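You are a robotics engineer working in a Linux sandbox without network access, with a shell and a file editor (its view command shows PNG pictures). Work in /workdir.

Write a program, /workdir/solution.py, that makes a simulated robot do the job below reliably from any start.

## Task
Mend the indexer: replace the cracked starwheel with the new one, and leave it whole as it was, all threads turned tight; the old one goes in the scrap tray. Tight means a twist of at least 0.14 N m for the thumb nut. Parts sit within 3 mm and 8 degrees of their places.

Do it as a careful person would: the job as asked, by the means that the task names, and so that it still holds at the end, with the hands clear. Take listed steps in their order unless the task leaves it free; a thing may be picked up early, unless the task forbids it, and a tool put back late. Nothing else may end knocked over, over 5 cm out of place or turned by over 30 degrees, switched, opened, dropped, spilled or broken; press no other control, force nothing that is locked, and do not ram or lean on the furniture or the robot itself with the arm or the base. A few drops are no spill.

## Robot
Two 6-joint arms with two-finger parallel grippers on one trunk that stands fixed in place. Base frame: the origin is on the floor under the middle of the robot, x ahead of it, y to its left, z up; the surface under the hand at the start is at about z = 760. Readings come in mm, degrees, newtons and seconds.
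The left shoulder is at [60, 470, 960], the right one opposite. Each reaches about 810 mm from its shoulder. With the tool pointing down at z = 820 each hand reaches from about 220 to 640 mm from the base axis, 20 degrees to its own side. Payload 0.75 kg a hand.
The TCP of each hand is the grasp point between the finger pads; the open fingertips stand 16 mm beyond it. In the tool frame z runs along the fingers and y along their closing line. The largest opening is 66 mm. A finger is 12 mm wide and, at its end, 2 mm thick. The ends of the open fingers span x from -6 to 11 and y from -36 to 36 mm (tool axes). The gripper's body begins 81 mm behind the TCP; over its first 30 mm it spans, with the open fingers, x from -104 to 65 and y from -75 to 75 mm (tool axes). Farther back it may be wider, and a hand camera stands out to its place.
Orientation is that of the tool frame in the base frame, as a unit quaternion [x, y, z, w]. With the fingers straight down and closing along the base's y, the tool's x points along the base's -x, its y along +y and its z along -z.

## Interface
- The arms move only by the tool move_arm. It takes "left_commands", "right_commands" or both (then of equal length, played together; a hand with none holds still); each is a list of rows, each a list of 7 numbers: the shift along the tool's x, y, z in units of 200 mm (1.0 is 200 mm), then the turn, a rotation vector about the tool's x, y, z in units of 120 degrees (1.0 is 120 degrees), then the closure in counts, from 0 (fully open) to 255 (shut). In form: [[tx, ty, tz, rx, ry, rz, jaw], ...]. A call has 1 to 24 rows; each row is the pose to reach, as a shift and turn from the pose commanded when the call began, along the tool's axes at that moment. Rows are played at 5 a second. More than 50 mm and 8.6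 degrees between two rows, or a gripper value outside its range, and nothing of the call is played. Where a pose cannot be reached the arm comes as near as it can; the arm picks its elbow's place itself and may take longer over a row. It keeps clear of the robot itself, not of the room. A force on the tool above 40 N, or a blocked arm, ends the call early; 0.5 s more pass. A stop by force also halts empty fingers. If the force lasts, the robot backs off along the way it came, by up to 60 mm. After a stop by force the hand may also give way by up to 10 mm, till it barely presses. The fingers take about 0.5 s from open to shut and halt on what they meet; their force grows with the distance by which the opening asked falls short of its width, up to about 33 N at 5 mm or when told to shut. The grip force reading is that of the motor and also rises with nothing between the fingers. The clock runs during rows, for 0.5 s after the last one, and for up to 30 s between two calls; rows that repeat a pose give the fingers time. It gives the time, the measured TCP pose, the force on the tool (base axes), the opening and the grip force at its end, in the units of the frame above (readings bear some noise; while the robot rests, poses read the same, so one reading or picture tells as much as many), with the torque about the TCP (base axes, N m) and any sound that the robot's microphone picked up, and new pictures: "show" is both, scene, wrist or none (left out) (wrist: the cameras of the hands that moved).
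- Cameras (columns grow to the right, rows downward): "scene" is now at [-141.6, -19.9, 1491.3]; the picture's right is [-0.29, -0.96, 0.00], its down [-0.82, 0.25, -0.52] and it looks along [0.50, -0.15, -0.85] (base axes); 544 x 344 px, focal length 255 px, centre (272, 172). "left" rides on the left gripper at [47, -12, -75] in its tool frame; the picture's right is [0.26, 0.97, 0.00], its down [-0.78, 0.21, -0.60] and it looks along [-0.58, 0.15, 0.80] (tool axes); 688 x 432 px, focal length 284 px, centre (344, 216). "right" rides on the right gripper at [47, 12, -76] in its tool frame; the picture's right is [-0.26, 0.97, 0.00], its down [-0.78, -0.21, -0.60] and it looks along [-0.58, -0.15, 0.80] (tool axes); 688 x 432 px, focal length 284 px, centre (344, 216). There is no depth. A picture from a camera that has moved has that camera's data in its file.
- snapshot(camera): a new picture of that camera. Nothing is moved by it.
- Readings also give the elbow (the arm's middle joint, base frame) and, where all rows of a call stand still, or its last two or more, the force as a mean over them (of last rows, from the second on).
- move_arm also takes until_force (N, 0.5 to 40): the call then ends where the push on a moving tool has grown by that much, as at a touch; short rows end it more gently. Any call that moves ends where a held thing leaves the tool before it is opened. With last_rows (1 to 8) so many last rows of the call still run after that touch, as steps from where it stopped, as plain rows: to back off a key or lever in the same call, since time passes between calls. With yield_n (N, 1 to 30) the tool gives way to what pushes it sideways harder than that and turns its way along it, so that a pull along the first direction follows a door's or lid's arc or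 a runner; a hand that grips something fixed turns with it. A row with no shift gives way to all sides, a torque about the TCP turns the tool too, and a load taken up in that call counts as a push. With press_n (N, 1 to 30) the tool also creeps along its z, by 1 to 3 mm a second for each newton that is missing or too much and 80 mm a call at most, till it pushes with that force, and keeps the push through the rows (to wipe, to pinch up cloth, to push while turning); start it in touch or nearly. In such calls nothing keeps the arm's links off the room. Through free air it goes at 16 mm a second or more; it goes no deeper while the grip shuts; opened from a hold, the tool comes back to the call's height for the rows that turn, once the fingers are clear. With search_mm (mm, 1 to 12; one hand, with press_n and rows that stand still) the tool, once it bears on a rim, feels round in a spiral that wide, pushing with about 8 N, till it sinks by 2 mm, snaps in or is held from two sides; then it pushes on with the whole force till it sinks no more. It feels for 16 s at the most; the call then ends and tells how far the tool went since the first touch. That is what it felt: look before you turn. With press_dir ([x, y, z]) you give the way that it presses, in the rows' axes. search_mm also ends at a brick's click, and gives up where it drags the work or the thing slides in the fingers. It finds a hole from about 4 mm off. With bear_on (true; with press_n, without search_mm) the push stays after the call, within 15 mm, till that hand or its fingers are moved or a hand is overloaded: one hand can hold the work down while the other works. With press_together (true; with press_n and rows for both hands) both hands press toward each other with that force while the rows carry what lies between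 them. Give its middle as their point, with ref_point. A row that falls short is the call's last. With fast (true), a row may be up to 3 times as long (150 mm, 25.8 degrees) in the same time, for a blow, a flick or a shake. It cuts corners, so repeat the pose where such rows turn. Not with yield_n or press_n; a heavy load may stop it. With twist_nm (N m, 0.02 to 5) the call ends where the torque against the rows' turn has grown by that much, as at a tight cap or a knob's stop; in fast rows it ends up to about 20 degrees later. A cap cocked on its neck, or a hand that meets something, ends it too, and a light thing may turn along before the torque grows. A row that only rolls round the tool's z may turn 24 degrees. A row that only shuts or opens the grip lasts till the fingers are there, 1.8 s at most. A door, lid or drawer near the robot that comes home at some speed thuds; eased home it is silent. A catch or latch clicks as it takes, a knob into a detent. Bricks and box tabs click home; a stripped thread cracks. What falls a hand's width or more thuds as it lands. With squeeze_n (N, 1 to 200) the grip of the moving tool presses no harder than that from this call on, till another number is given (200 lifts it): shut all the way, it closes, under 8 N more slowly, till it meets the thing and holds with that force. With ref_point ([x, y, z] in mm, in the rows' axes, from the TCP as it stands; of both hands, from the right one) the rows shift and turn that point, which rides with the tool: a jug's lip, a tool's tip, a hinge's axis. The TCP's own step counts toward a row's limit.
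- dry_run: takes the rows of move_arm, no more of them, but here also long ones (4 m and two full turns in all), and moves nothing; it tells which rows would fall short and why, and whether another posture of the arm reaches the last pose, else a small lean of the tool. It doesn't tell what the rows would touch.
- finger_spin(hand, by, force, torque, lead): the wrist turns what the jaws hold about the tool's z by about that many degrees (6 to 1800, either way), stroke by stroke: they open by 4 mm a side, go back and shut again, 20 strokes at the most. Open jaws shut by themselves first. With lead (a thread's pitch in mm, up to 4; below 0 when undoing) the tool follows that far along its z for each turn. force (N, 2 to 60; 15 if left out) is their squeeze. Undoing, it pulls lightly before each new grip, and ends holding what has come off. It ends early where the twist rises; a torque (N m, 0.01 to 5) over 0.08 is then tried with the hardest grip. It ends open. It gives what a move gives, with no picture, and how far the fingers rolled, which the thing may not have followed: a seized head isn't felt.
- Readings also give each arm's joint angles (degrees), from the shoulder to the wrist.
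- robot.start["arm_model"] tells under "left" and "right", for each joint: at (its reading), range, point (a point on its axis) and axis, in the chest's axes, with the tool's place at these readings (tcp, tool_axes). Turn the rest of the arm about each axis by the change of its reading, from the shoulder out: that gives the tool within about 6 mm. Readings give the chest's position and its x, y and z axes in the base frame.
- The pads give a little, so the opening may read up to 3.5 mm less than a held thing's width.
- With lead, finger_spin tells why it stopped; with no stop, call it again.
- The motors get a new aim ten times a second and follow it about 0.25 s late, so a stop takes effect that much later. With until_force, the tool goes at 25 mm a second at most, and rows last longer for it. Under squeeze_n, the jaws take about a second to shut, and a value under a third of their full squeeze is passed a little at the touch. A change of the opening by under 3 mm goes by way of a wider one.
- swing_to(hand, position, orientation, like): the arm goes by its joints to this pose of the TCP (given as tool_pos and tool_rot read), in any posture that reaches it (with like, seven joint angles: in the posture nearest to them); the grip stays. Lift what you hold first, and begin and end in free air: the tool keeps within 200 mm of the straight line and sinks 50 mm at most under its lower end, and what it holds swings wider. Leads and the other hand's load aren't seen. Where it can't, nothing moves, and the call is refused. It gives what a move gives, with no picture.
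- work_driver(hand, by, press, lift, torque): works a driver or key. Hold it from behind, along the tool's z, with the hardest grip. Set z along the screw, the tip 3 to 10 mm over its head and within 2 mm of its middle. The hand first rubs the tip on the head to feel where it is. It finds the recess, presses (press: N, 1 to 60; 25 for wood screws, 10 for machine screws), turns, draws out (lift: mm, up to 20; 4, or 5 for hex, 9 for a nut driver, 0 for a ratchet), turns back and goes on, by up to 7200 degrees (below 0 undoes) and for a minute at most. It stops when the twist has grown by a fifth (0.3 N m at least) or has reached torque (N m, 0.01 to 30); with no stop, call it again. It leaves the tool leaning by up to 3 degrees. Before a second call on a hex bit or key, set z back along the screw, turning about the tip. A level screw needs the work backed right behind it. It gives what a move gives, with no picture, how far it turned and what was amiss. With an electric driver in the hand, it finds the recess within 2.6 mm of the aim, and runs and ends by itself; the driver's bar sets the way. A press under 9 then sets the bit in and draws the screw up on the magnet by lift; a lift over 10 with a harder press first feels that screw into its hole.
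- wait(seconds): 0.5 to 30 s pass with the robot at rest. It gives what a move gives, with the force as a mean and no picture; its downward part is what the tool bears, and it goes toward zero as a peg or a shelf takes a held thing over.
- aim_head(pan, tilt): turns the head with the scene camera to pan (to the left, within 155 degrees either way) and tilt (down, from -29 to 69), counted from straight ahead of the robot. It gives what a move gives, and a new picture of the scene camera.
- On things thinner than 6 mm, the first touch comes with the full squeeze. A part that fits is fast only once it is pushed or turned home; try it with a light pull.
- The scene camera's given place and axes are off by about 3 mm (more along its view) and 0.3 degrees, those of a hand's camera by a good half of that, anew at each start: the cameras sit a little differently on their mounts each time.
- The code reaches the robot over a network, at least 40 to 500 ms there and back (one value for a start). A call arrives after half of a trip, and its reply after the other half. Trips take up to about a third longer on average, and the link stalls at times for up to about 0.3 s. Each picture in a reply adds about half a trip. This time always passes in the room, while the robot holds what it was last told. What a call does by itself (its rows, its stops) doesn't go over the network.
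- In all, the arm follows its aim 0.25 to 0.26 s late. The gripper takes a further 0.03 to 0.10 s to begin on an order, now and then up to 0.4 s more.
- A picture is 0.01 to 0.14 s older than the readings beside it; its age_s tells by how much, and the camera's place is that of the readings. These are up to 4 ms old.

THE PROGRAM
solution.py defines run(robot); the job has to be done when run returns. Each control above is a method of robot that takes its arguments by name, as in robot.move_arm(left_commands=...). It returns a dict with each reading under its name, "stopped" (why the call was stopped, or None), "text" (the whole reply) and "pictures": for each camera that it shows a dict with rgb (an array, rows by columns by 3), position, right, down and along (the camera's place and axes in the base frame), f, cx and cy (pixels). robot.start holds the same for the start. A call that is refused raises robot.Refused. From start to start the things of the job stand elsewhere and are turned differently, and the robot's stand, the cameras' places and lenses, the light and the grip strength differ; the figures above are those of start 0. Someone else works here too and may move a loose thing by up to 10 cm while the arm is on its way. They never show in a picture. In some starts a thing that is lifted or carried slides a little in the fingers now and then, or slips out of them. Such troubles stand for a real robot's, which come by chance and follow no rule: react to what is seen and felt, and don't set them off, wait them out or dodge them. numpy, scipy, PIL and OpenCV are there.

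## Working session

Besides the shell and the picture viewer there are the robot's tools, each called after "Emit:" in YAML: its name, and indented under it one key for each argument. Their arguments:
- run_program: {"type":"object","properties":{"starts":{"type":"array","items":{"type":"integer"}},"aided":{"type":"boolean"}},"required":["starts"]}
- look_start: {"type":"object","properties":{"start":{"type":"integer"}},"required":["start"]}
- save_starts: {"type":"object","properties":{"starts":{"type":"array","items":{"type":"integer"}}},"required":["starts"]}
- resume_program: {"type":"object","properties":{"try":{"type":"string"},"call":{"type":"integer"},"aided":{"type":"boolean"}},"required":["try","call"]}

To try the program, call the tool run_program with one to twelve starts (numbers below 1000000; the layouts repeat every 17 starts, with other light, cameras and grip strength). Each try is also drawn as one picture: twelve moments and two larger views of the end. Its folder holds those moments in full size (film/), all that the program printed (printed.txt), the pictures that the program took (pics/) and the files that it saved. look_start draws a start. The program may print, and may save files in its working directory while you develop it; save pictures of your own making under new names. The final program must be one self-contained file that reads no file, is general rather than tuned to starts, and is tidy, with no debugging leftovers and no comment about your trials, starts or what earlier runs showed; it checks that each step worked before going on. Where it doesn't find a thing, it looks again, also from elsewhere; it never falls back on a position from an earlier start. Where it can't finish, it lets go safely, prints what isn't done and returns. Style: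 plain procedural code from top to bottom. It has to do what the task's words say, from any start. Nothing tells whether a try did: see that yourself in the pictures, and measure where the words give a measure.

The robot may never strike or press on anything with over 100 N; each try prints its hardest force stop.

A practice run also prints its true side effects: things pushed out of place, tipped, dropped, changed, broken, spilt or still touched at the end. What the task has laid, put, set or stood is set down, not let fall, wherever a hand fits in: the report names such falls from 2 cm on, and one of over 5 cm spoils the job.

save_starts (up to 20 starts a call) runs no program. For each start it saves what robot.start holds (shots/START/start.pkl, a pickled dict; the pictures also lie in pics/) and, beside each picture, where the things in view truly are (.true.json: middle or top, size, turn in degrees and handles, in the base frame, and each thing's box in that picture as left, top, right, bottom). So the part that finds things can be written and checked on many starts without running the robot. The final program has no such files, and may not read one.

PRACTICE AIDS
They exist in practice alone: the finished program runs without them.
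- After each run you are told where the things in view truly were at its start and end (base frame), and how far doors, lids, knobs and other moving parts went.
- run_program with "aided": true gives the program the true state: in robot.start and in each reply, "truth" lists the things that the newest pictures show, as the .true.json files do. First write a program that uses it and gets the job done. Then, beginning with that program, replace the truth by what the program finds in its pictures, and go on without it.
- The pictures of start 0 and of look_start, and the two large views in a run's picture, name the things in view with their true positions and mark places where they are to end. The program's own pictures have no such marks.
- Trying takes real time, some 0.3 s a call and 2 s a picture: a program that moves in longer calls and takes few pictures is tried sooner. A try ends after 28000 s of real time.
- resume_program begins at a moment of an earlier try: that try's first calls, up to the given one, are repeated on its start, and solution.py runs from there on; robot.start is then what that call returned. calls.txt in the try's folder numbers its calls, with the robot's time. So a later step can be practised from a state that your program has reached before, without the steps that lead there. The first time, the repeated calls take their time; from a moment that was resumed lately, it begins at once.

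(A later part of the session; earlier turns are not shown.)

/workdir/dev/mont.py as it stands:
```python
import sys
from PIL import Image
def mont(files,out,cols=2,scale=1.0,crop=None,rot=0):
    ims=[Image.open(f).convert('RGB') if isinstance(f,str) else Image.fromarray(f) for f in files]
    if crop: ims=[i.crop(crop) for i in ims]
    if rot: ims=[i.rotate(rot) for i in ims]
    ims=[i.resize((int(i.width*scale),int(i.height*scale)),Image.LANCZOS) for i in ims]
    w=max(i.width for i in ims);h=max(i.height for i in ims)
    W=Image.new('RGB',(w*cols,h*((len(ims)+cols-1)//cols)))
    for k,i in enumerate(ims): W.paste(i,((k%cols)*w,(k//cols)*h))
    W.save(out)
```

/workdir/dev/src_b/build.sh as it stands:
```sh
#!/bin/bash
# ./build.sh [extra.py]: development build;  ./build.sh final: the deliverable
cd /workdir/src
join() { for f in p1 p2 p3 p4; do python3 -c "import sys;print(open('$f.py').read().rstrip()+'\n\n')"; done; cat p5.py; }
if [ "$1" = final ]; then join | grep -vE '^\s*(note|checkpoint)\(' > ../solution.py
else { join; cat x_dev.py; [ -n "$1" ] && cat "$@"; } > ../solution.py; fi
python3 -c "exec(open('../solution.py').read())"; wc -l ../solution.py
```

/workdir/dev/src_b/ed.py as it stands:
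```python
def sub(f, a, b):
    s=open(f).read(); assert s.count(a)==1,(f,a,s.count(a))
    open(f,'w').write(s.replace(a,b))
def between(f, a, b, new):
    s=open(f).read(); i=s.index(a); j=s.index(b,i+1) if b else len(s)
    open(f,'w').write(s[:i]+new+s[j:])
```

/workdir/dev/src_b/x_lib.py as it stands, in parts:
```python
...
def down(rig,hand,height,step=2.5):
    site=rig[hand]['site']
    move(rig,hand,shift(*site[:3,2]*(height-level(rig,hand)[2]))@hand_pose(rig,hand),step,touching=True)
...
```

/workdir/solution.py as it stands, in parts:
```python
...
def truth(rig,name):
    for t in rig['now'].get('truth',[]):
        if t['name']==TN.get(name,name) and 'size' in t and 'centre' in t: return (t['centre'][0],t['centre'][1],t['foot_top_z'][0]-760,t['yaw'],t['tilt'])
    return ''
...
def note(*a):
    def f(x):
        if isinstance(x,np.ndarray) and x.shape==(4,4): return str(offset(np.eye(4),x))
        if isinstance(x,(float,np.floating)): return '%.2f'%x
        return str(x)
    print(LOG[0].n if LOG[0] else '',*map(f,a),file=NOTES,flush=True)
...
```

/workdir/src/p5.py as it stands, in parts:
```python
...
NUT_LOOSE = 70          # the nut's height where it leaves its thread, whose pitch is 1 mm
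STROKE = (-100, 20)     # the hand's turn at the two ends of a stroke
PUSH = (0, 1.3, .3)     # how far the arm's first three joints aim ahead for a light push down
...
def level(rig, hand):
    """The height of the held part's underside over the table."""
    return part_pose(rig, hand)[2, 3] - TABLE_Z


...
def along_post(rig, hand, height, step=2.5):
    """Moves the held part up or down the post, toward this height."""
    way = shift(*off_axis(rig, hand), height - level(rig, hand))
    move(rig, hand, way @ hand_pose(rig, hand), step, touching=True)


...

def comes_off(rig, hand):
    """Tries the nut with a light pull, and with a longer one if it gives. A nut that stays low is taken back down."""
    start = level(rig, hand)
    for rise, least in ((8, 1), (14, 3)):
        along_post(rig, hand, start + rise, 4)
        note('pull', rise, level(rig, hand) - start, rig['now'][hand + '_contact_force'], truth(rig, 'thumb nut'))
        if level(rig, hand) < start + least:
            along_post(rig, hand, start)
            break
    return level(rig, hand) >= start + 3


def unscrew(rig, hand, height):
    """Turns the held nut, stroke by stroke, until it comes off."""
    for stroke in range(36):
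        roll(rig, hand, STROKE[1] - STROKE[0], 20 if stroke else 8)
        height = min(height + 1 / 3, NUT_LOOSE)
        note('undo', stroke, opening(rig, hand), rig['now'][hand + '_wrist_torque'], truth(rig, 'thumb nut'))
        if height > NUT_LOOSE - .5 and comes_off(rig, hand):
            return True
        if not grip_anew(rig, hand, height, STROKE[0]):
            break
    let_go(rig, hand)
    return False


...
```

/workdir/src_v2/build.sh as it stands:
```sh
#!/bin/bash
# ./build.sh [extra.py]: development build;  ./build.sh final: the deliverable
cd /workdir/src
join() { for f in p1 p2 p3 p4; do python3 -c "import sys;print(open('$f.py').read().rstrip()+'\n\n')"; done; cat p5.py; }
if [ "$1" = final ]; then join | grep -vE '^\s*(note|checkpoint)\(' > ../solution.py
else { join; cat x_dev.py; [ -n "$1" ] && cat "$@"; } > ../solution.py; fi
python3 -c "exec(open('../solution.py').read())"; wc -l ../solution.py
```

```bash
cd /workdir/src; python3 - <<'E'
from ed import *
between('p5.py','def comes_off','def unscrew','''def comes_off(rig, hand):
    """Tries the nut with a light pull, and with a longer one if it gives. A nut that stays low is taken back down."""
    start = level(rig, hand)
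    for rise, least in ((8, 1), (14, NUT_PLAY)):
        along_post(rig, hand, start + rise, 4)
        note('pull', rise, level(rig, hand) - start, rig['now'][hand + '_contact_force'], truth(rig, 'thumb nut'))
        if level(rig, hand) < start + least:
            along_post(rig, hand, start)
            break
    return level(rig, hand) >= start + NUT_PLAY


''')
sub('p5.py',"STROKE = (-100, 20) ","NUT_PLAY = 4.5          # how far the hand may rise in a pull on a nut that is still on its thread\nSTROKE = (-100, 20) ")
E
./build.sh final; cd ..; awk 'length>120' solution.py | wc -l; grep -n -i -E "note\(|checkpoint|truth|pickle|open\(|imwrite|trial" solution.py; cp solution.py dev/final_c.py; diff dev/final_b.py solution.py; md5sum solution.py
```

```text
1321 ../solution.py
0
453c453
<     """Sends the arm through these joint aims."""
---
>     """Sends the arm through these joint aims, with more in front if the first is too far for one row."""
454a455,456
>     way = offset(forward(arm, arm['aim'])[0], forward(arm, aims[0])[0])
>     aims = [*np.linspace(arm['aim'], aims[0], int(max(norm(way[:3]) / 45, norm(way[3:]) / 8)) + 2)[1:], *aims[1:]]
566,567c568,569
< def drawn_in(rig, hand, H):
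<     """The pose, drawn in toward the shoulder as far as the arm needs."""
---
> def overreach(rig, hand, H):
>     """The way by which a pose lies beyond the arm's reach."""
570c572,583
<     return shift(*out[:2] * min(0, limit / norm(out[:2]) - 1)) @ H
---
>     return out[:2] * max(0, 1 - limit / norm(out[:2]))
> 
> 
> def drawn_in(rig, hand, H):
>     """The pose, drawn in toward the shoulder as far as the arm needs."""
>     return shift(*-overreach(rig, hand, H)) @ H
> 
> 
> def leaning_in(rig, hand, H):
>     """The pose, leaning about the line between the fingertips as far as the arm needs."""
>     poses = [H @ shift(z=abs(a) / 8 - 12) @ tilt(a) @ shift(z=12) for a in sorted(range(-30, 31, 5), key=abs)]
>     return min(poses, key=lambda P: norm(overreach(rig, hand, P)))
648c661
<     """Whether a loose thing can lie there: in reach, off the leaflet, and not where another thing is."""
---
>     """Whether to look for a loose thing there: in reach, clear of the leaflet, and not where another thing is."""
650c663,664
<     if distance(rig, nearest_hand(rig, T), T) > REACH + 20 or x < -215 or x > -15 and y > 85:
---
>     by_leaflet = x > -15 and y > 85 or x > PLATE[1] and y > 20
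>     if distance(rig, nearest_hand(rig, T), T) > REACH + 80 or x < -215 or by_leaflet:
750c764
<     for patch in sorted(patches, key=lambda T: apart(T, expected))[:8]:
---
>     for patch in sorted(patches, key=lambda T: apart(T, expected))[:12]:
790a805,810
> def vantage(rig, spot, angle):
>     """The hand's pose for a look at a spot. It keeps back from the leaflet, which stands left of the indexer."""
>     x, y = offset(rig['site'], spot)[:2]
>     return facing(spot, yaw(rig['site'])) @ shift(min(0, max(0, -y) - x)) @ turn(angle) @ shift(-10, 0, 125)
> 
> 
794c814
<         fly(rig, hand, facing(spot, angle) @ shift(-10, 0, 125))
---
>         fly(rig, hand, vantage(rig, spot, angle))
872c892,893
<         return T @ shift(z=THINGS[name]['grip'])
---
>         H = T @ shift(z=THINGS[name]['grip'])
>         return H if apart(T, rig['site']) < 10 else leaning_in(rig, hand, H)
875,878c896,901
<         return facing(centre @ turn(yaw(T @ tilt(-90))), yaw(spot) / 4, 180) @ shift(3, 0, 11)
<     if apart(T, spot) < 25:
<         return facing(centre, yaw(spot)) @ tilt(30) @ shift(3, 0, 16)
<     return centre @ turn(grip_turn(rig, name, centre)) @ shift(z=13)
---
>         H = facing(centre @ turn(yaw(T @ tilt(-90))), yaw(spot) / 4, 180) @ shift(3, 0, 11)
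>     elif apart(T, spot) < 25:
>         H = facing(centre, yaw(spot)) @ tilt(30) @ shift(3, 0, 16)
>     else:
>         H = centre @ turn(grip_turn(rig, hand, name, centre)) @ shift(z=13)
>     return leaning_in(rig, hand, H)
901,903c924,926
< def grip_turn(rig, name, T):
<     """The turn of the hand at which its fingers have room beside a part."""
<     span = THINGS[name]['radius'] + 11
---
> def grip_turn(rig, hand, name, T):
>     """The turn of the hand at which its fingers have room beside a part. Far out, it faces away from its shoulder."""
>     span, (x, y) = THINGS[name]['radius'] + 11, T[:2, 3] - rig[hand]['shoulder'][:2, 3]
906c929
<         return min(15, *(min(gaps(rig, name, shift(*T[:3, 3]) @ turn(angle) @ shift(y=y))) for y in (-span, span)))
---
>         return min(15, *(min(gaps(rig, name, shift(*T[:3, 3]) @ turn(angle) @ shift(y=s))) for s in (-span, span)))
907a931,932
>     if distance(rig, hand, T) > REACH:
>         return max(np.degrees(np.arctan2(y, x)) + [0, -15, 15, -30, 30, -45, 45], key=room)
915c940
<         T = facing(T, grip_turn(rig, name, T), thing['period'])
---
>         T = facing(T, grip_turn(rig, hand, name, T), thing['period'])
945c970
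<     if not carry(rig, hand, T, 14):
---
>     if not carry(rig, hand, T, 14) or part_pose(rig, hand)[2, 3] > T[2, 3] + 35:
985a1011
> NUT_PLAY = 4.5          # how far the hand may rise in a pull on a nut that is still on its thread
1074c1100
<     """Tries the nut with a light pull."""
---
>     """Tries the nut with a light pull, and with a longer one if it gives. A nut that stays low is taken back down."""
1076c1102
<     for rise in (8, 14):
---
>     for rise, least in ((8, 1), (14, NUT_PLAY)):
1078c1104
<         if level(rig, hand) < start + rise - 5:
---
>         if level(rig, hand) < start + least:
1080,1081c1106,1107
<             return False
<     return True
---
>             break
>     return level(rig, hand) >= start + NUT_PLAY
1104,1105d1129
<     if name == 'thumb nut' and not unscrew(rig, hand, height):
<         return False
1107a1132,1133
>     if name == 'thumb nut' and not unscrew(rig, hand, height):
>         return False
1188c1214,1218
<     if T is not None and in_reach(rig, hand, T) and pick(rig, hand, name, T) and askew(name, rig[hand]['hold']):
---
>     if T is None or not in_reach(rig, hand, T):
>         return False
>     if not pick(rig, hand, name, T):
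>         fly(rig, hand, vantage(rig, on_table(T), 0))
>     elif askew(name, rig[hand]['hold']):
58077b809e9df8b95383af2cfb69b1e0  solution.py
```

Emit:
run_program:
  starts: [400,401,402,403,404,405,406,407,408,409,410,411]
  aided: false

```text
start 400: the program ran to its end; ended at 589 s after 421 calls; force stops 0; side effects: none; picture: runs/053_start400/film.png
truly, at the start (base frame, mm): new starwheel middle [338.0, -243.0, 770.0], turned -55.0 degrees; thrust collar middle [410.0, 12.0, 817.0], turned -90.0 degrees; thumb nut middle [410.0, 12.0, 831.0], turned -90.0 degrees; cracked starwheel middle [410.0, 12.0, 801.0], turned -90.0 degrees; scrap tray top [320.0, 170.0, 764.0], turned -90.0 degrees; scrap tray middle [320.0, 170.0, 771.0], turned -90.0 degrees; driver disc middle [412.0, -45.0, 794.0], turned to 0.0 degrees (shut 0.0, open 360.0); indexer leaflet middle [501.0, 325.0, 893.0], turned -90.0 degrees
truly, at the end (base frame, mm): new starwheel middle [410.0, 12.0, 801.0], turned 0.0 degrees; thrust collar middle [410.0, 12.0, 817.0], turned -91.0 degrees; thumb nut middle [410.0, 12.0, 831.0], turned -111.0 degrees; cracked starwheel middle [323.0, 170.0, 774.0], turned -90.0 degrees; scrap tray top [320.0, 170.0, 764.0], turned -90.0 degrees; scrap tray middle [320.0, 170.0, 771.0], turned -90.0 degrees; indexer leaflet middle [501.0, 325.0, 893.0], turned -90.0 degrees; driver disc middle [412.0, -45.0, 794.0], turned to 0.0 degrees (shut 0.0, open 360.0)
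truly, parts that move: driver disc turns from 0 (shut) to 360 (open) degrees: 0 at the start, 0 to 0 on the way, 0 at the end
The indexer is mended and the cracked starwheel is in the scrap tray.

start 401: the program ran to its end; ended at 678 s after 431 calls; force stops 0; side effects: none; picture: runs/053_start401/film.png
truly, at the start (base frame, mm): new starwheel middle [496.0, -281.0, 770.0], turned 157.0 degrees; cracked starwheel middle [460.0, -38.0, 801.0], turned -90.0 degrees; scrap tray top [370.0, 120.0, 764.0], turned -90.0 degrees; scrap tray middle [370.0, 120.0, 771.0], turned -90.0 degrees; driver disc middle [462.0, -95.0, 794.0], turned to 0.0 degrees (shut 0.0, open 360.0); indexer leaflet middle [546.0, 288.0, 893.0], turned -89.0 degrees
truly, at the end (base frame, mm): new starwheel middle [460.0, -38.0, 801.0], turned -180.0 degrees; cracked starwheel middle [373.0, 114.0, 774.0], turned -90.0 degrees; scrap tray top [370.0, 120.0, 764.0], turned -90.0 degrees; scrap tray middle [370.0, 120.0, 771.0], turned -90.0 degrees; indexer leaflet middle [546.0, 288.0, 893.0], turned -89.0 degrees; driver disc middle [462.0, -95.0, 794.0], turned to 0.1 degrees (shut 0.0, open 360.0)
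truly, parts that move: driver disc turns from 0 (shut) to 360 (open) degrees: 0 at the start, 0 to 0.2 on the way, 0.1 at the end
The indexer is mended and the cracked starwheel is in the scrap tray.

start 402: the program ran to its end; ended at 766 s after 427 calls; force stops 0; side effects: none; picture: runs/053_start402/film.png
truly, at the start (base frame, mm): new starwheel middle [442.0, -265.0, 770.0], turned -130.0 degrees; thrust collar middle [410.0, 12.0, 817.0], turned -90.0 degrees; thumb nut middle [410.0, 12.0, 831.0], turned -90.0 degrees; cracked starwheel middle [410.0, 12.0, 801.0], turned -90.0 degrees; scrap tray top [320.0, 170.0, 764.0], turned -90.0 degrees; driver disc middle [412.0, -45.0, 794.0], turned to 0.0 degrees (shut 0.0, open 360.0); scrap tray middle [320.0, 170.0, 771.0], turned -90.0 degrees; indexer leaflet middle [498.0, 311.0, 893.0], turned -89.0 degrees
truly, at the end (base frame, mm): new starwheel middle [410.0, 12.0, 801.0], turned -89.0 degrees; thrust collar middle [410.0, 12.0, 817.0], turned -106.0 degrees; thumb nut middle [410.0, 12.0, 831.0], turned -116.0 degrees; cracked starwheel middle [331.0, 162.0, 774.0], turned -90.0 degrees; scrap tray top [320.0, 170.0, 764.0], turned -90.0 degrees; scrap tray middle [320.0, 170.0, 771.0], turned -90.0 degrees; indexer leaflet middle [498.0, 311.0, 893.0], turned -89.0 degrees; driver disc middle [412.0, -45.0, 794.0], turned to 0.0 degrees (shut 0.0, open 360.0)
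truly, parts that move: driver disc turns from 0 (shut) to 360 (open) degrees: 0 at the start, 0 to 0.1 on the way, 0 at the end
The indexer is mended and the cracked starwheel is in the scrap tray.

start 403: the program ran to its end; ended at 570 s after 402 calls; force stops 0; side effects: none; picture: runs/053_start403/film.png
truly, at the start (base frame, mm): new starwheel middle [424.0, -152.0, 770.0], turned -82.0 degrees; thrust collar middle [410.0, 12.0, 817.0], turned -90.0 degrees; thumb nut middle [410.0, 12.0, 831.0], turned -90.0 degrees; cracked starwheel middle [410.0, 12.0, 801.0], turned -90.0 degrees; scrap tray top [320.0, 170.0, 764.0], turned -90.0 degrees; scrap tray middle [320.0, 170.0, 771.0], turned -90.0 degrees; driver disc middle [412.0, -45.0, 794.0], turned to 0.0 degrees (shut 0.0, open 360.0); indexer leaflet middle [493.0, 321.0, 893.0], turned -89.0 degrees
truly, at the end (base frame, mm): new starwheel middle [410.0, 12.0, 801.0], turned -89.0 degrees; thrust collar middle [410.0, 12.0, 817.0], turned -90.0 degrees; thumb nut middle [410.0, 12.0, 831.0], turned -116.0 degrees; cracked starwheel middle [323.0, 165.0, 774.0], turned -95.0 degrees; scrap tray top [320.0, 170.0, 764.0], turned -90.0 degrees; scrap tray middle [320.0, 170.0, 771.0], turned -90.0 degrees; indexer leaflet middle [493.0, 321.0, 893.0], turned -89.0 degrees; driver disc middle [412.0, -45.0, 794.0], turned to -0.4 degrees (shut 0.0, open 360.0)
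truly, parts that move: driver disc turns from 0 (shut) to 360 (open) degrees: 0 at the start, -0.4 to 0 on the way, -0.4 at the end
The indexer is mended and the cracked starwheel is in the scrap tray.

start 404: the program ran to its end; ended at 675 s after 450 calls; force stops 0; side effects: none; picture: runs/053_start404/film.png
truly, at the start (base frame, mm): new starwheel middle [352.0, -281.0, 770.0], turned 118.0 degrees; thrust collar middle [410.0, 12.0, 817.0], turned -90.0 degrees; thumb nut middle [410.0, 12.0, 831.0], turned -90.0 degrees; cracked starwheel middle [410.0, 12.0, 801.0], turned -90.0 degrees; scrap tray top [320.0, 170.0, 764.0], turned -90.0 degrees; scrap tray middle [320.0, 170.0, 771.0], turned -90.0 degrees; driver disc middle [412.0, -45.0, 794.0], turned to 0.0 degrees (shut 0.0, open 360.0); indexer leaflet middle [495.0, 327.0, 893.0], turned -91.0 degrees
truly, at the end (base frame, mm): new starwheel middle [410.0, 12.0, 801.0], turned 180.0 degrees; thrust collar middle [410.0, 12.0, 817.0], turned -91.0 degrees; thumb nut middle [410.0, 12.0, 831.0], turned -111.0 degrees; cracked starwheel middle [330.0, 170.0, 774.0], turned -90.0 degrees; scrap tray top [320.0, 170.0, 764.0], turned -90.0 degrees; scrap tray middle [320.0, 170.0, 771.0], turned -90.0 degrees; indexer leaflet middle [495.0, 327.0, 893.0], turned -91.0 degrees; driver disc middle [412.0, -45.0, 794.0], turned to 0.2 degrees (shut 0.0, open 360.0)
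truly, parts that move: driver disc turns from 0 (shut) to 360 (open) degrees: 0 at the start, 0 to 0.2 on the way, 0.2 at the end
The indexer is mended and the cracked starwheel is in the scrap tray.

start 405: the program ran to its end; ended at 624 s after 399 calls; force stops 0; side effects: none; picture: runs/053_start405/film.png
truly, at the start (base frame, mm): new starwheel middle [315.0, -176.0, 770.0], turned 42.0 degrees; thrust collar middle [410.0, 12.0, 817.0], turned -90.0 degrees; thumb nut middle [410.0, 12.0, 831.0], turned -90.0 degrees; cracked starwheel middle [410.0, 12.0, 801.0], turned -90.0 degrees; scrap tray top [320.0, 170.0, 764.0], turned -90.0 degrees; scrap tray middle [320.0, 170.0, 771.0], turned -90.0 degrees; driver disc middle [412.0, -45.0, 794.0], turned to 0.0 degrees (shut 0.0, open 360.0); indexer leaflet middle [501.0, 325.0, 893.0], turned -90.0 degrees
truly, at the end (base frame, mm): new starwheel middle [410.0, 12.0, 801.0], turned 89.0 degrees; thrust collar middle [410.0, 12.0, 817.0], turned -74.0 degrees; thumb nut middle [410.0, 12.0, 831.0], turned -114.0 degrees; cracked starwheel middle [325.0, 168.0, 774.0], turned -91.0 degrees; scrap tray top [320.0, 170.0, 764.0], turned -90.0 degrees; scrap tray middle [320.0, 170.0, 771.0], turned -90.0 degrees; indexer leaflet middle [501.0, 325.0, 893.0], turned -90.0 degrees; driver disc middle [412.0, -45.0, 794.0], turned to 0.0 degrees (shut 0.0, open 360.0)
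truly, parts that move: driver disc turns from 0 (shut) to 360 (open) degrees: 0 at the start, 0 to 0 on the way, 0 at the end
The indexer is mended and the cracked starwheel is in the scrap tray.

start 406: the program ran to its end; ended at 597 s after 405 calls; force stops 0; side effects: none; picture: runs/053_start406/film.png
truly, at the start (base frame, mm): new starwheel middle [480.0, -116.0, 770.0], turned 36.0 degrees; thrust collar middle [460.0, 62.0, 817.0], turned -90.0 degrees; thumb nut middle [460.0, 62.0, 831.0], turned -90.0 degrees; cracked starwheel middle [460.0, 62.0, 801.0], turned -90.0 degrees; scrap tray top [370.0, 220.0, 764.0], turned -90.0 degrees; driver disc middle [462.0, 5.0, 794.0], turned to 0.0 degrees (shut 0.0, open 360.0); scrap tray middle [370.0, 220.0, 771.0], turned -90.0 degrees; indexer leaflet middle [551.0, 375.0, 893.0], turned -90.0 degrees
truly, at the end (base frame, mm): new starwheel middle [460.0, 62.0, 801.0], turned 90.0 degrees; thrust collar middle [460.0, 62.0, 817.0], turned -111.0 degrees; thumb nut middle [460.0, 62.0, 831.0], turned -113.0 degrees; cracked starwheel middle [369.0, 223.0, 774.0], turned -90.0 degrees; scrap tray top [370.0, 221.0, 764.0], turned -90.0 degrees; scrap tray middle [370.0, 221.0, 771.0], turned -90.0 degrees; indexer leaflet middle [551.0, 375.0, 893.0], turned -90.0 degrees; driver disc middle [462.0, 5.0, 794.0], turned to 0.1 degrees (shut 0.0, open 360.0)
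truly, parts that move: driver disc turns from 0 (shut) to 360 (open) degrees: 0 at the start, 0 to 0.1 on the way, 0.1 at the end
The indexer is mended and the cracked starwheel is in the scrap tray.

start 407: the program ran to its end; ended at 723 s after 424 calls; force stops 0; side effects: none; picture: runs/053_start407/film.png
truly, at the start (base frame, mm): new starwheel middle [480.0, -173.0, 770.0], turned -60.0 degrees; thrust collar middle [410.0, 12.0, 817.0], turned -90.0 degrees; thumb nut middle [410.0, 12.0, 831.0], turned -90.0 degrees; cracked starwheel middle [410.0, 12.0, 801.0], turned -90.0 degrees; scrap tray top [320.0, 170.0, 764.0], turned -90.0 degrees; driver disc middle [412.0, -45.0, 794.0], turned to 0.0 degrees (shut 0.0, open 360.0); scrap tray middle [320.0, 170.0, 771.0], turned -90.0 degrees; indexer leaflet middle [501.0, 325.0, 893.0], turned -90.0 degrees
truly, at the end (base frame, mm): new starwheel middle [410.0, 12.0, 801.0], turned 0.0 degrees; thrust collar middle [410.0, 12.0, 817.0], turned -92.0 degrees; thumb nut middle [410.0, 12.0, 831.0], turned -116.0 degrees; cracked starwheel middle [324.0, 163.0, 774.0], turned -90.0 degrees; scrap tray top [320.0, 170.0, 764.0], turned -90.0 degrees; scrap tray middle [320.0, 170.0, 771.0], turned -90.0 degrees; indexer leaflet middle [501.0, 325.0, 893.0], turned -90.0 degrees; driver disc middle [412.0, -45.0, 794.0], turned to 0.4 degrees (shut 0.0, open 360.0)
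truly, parts that move: driver disc turns from 0 (shut) to 360 (open) degrees: 0 at the start, 0 to 0.4 on the way, 0.4 at the end
The indexer is mended and the cracked starwheel is in the scrap tray.

start 408: the program ran to its end; ended at 576 s after 407 calls; force stops 0; side effects: none; picture: runs/053_start408/film.png
truly, at the start (base frame, mm): new starwheel middle [362.0, -214.0, 770.0], turned 16.0 degrees; thrust collar middle [410.0, 12.0, 817.0], turned -90.0 degrees; thumb nut middle [410.0, 12.0, 831.0], turned -90.0 degrees; cracked starwheel middle [410.0, 12.0, 801.0], turned -90.0 degrees; scrap tray top [320.0, 170.0, 764.0], turned -90.0 degrees; scrap tray middle [320.0, 170.0, 771.0], turned -90.0 degrees; driver disc middle [412.0, -45.0, 794.0], turned to 0.0 degrees (shut 0.0, open 360.0); indexer leaflet middle [501.0, 325.0, 893.0], turned -90.0 degrees
truly, at the end (base frame, mm): new starwheel middle [410.0, 12.0, 801.0], turned 1.0 degrees; thrust collar middle [410.0, 12.0, 817.0], turned -90.0 degrees; thumb nut middle [410.0, 12.0, 831.0], turned -111.0 degrees; cracked starwheel middle [325.0, 160.0, 774.0], turned -89.0 degrees; scrap tray top [320.0, 170.0, 764.0], turned -90.0 degrees; scrap tray middle [320.0, 170.0, 771.0], turned -90.0 degrees; indexer leaflet middle [501.0, 325.0, 893.0], turned -90.0 degrees; driver disc middle [412.0, -45.0, 794.0], turned to -0.7 degrees (shut 0.0, open 360.0)
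truly, parts that move: driver disc turns from 0 (shut) to 360 (open) degrees: 0 at the start, -0.7 to 0 on the way, -0.7 at the end
The indexer is mended and the cracked starwheel is in the scrap tray.

start 409: the program ran to its end; ended at 669 s after 403 calls; force stops 0; side effects: none; picture: runs/053_start409/film.png
truly, at the start (base frame, mm): new starwheel middle [378.0, -336.0, 770.0], turned -124.0 degrees; thrust collar middle [410.0, -38.0, 817.0], turned -90.0 degrees; thumb nut middle [410.0, -38.0, 831.0], turned -90.0 degrees; cracked starwheel middle [410.0, -38.0, 801.0], turned -90.0 degrees; scrap tray top [320.0, 120.0, 764.0], turned -90.0 degrees; scrap tray middle [320.0, 120.0, 771.0], turned -90.0 degrees; driver disc middle [412.0, -95.0, 794.0], turned to 0.0 degrees (shut 0.0, open 360.0); indexer leaflet middle [494.0, 272.0, 893.0], turned -89.0 degrees
truly, at the end (base frame, mm): new starwheel middle [410.0, -38.0, 801.0], turned -90.0 degrees; thumb nut middle [410.0, -38.0, 831.0], turned -112.0 degrees; cracked starwheel middle [324.0, 115.0, 774.0], turned -90.0 degrees; scrap tray top [320.0, 120.0, 764.0], turned -90.0 degrees; indexer leaflet middle [494.0, 272.0, 893.0], turned -89.0 degrees; scrap tray middle [320.0, 120.0, 771.0], turned -90.0 degrees; driver disc middle [412.0, -95.0, 794.0], turned to -0.0 degrees (shut 0.0, open 360.0)
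truly, parts that move: driver disc turns from 0 (shut) to 360 (open) degrees: 0 at the start, 0 to 0 on the way, -0 at the end
The indexer is mended and the cracked starwheel is in the scrap tray.

start 410: the program ran to its end; ended at 644 s after 439 calls; force stops 0; side effects: none; picture: runs/053_start410/film.png
truly, at the start (base frame, mm): new starwheel middle [397.0, -158.0, 770.0], turned -174.0 degrees; thrust collar middle [410.0, 12.0, 817.0], turned -90.0 degrees; thumb nut middle [410.0, 12.0, 831.0], turned -90.0 degrees; cracked starwheel middle [410.0, 12.0, 801.0], turned -90.0 degrees; scrap tray top [320.0, 170.0, 764.0], turned -90.0 degrees; driver disc middle [412.0, -45.0, 794.0], turned to 0.0 degrees (shut 0.0, open 360.0); scrap tray middle [320.0, 170.0, 771.0], turned -90.0 degrees; indexer leaflet middle [493.0, 330.0, 893.0], turned -90.0 degrees
truly, at the end (base frame, mm): new starwheel middle [410.0, 12.0, 801.0], turned 180.0 degrees; thrust collar middle [410.0, 12.0, 817.0], turned -91.0 degrees; thumb nut middle [410.0, 12.0, 831.0], turned -129.0 degrees; cracked starwheel middle [321.0, 168.0, 774.0], turned -91.0 degrees; scrap tray top [320.0, 170.0, 764.0], turned -90.0 degrees; scrap tray middle [320.0, 170.0, 771.0], turned -90.0 degrees; indexer leaflet middle [493.0, 330.0, 893.0], turned -90.0 degrees; driver disc middle [412.0, -45.0, 794.0], turned to 0.0 degrees (shut 0.0, open 360.0)
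truly, parts that move: driver disc turns from 0 (shut) to 360 (open) degrees: 0 at the start, 0 to 0 on the way, 0 at the end
The indexer is mended and the cracked starwheel is in the scrap tray.

start 411: the program ran to its end; ended at 616 s after 396 calls; force stops 0; side effects: none; picture: runs/053_start411/film.png
truly, at the start (base frame, mm): new starwheel middle [324.0, -274.0, 770.0], turned -46.0 degrees; thrust collar middle [410.0, -38.0, 817.0], turned -90.0 degrees; thumb nut middle [410.0, -38.0, 831.0], turned -90.0 degrees; cracked starwheel middle [410.0, -38.0, 801.0], turned -90.0 degrees; scrap tray top [320.0, 120.0, 764.0], turned -90.0 degrees; scrap tray middle [320.0, 120.0, 771.0], turned -90.0 degrees; driver disc middle [412.0, -95.0, 794.0], turned to 0.0 degrees (shut 0.0, open 360.0); indexer leaflet middle [495.0, 266.0, 893.0], turned -91.0 degrees; model carrier middle [671.0, 302.0, 805.0], turned -91.0 degrees
truly, at the end (base frame, mm): new starwheel middle [410.0, -38.0, 801.0], turned -1.0 degrees; thrust collar middle [410.0, -38.0, 817.0], turned -91.0 degrees; thumb nut middle [410.0, -38.0, 831.0], turned -14.0 degrees; cracked starwheel middle [326.0, 108.0, 774.0], turned -89.0 degrees; scrap tray top [320.0, 120.0, 764.0], turned -90.0 degrees; indexer leaflet middle [495.0, 266.0, 893.0], turned -91.0 degrees; scrap tray middle [320.0, 120.0, 771.0], turned -90.0 degrees; driver disc middle [412.0, -95.0, 794.0], turned to 0.6 degrees (shut 0.0, open 360.0)
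truly, parts that move: driver disc turns from 0 (shut) to 360 (open) degrees: 0 at the start, -0.2 to 0.6 on the way, 0.6 at the end
The indexer is mended and the cracked starwheel is in the scrap tray.
```

```bash
cd /workdir; cat dev/last.py; python3 dev/last.py runs/053_*; for d in runs/053_*; do echo $d $(grep -c snapshot $d/calls.txt) $(grep -c aim_head $d/calls.txt); done; grep -v "move_arm$\|snapshot$\|aim_head$" runs/053_*/calls.txt | head -20
```

```text
import sys,glob,os
sys.path.insert(0,'/workdir/dev')
from PIL import Image, ImageDraw
import numpy as np
from mont import mont
ims=[]
for d in sys.argv[1:]:
    fs=sorted(f for f in glob.glob(d+'/pics/*.png') if 'scene' not in f)
    im=Image.open(fs[-1]).convert('RGB').crop((200,60,490,300)).resize((406,336),Image.LANCZOS)
    ImageDraw.Draw(im).text((4,4),os.path.basename(d),fill=(255,0,255))
    ims.append(np.array(im))
mont(ims,'/workdir/dev/last.png',cols=4)
runs/053_start400 37 1
runs/053_start401 40 1
runs/053_start402 38 1
runs/053_start403 36 1
runs/053_start404 44 1
runs/053_start405 37 1
runs/053_start406 37 1
runs/053_start407 39 1
runs/053_start408 37 1
runs/053_start409 37 1
runs/053_start410 36 1
runs/053_start411 36 1
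```

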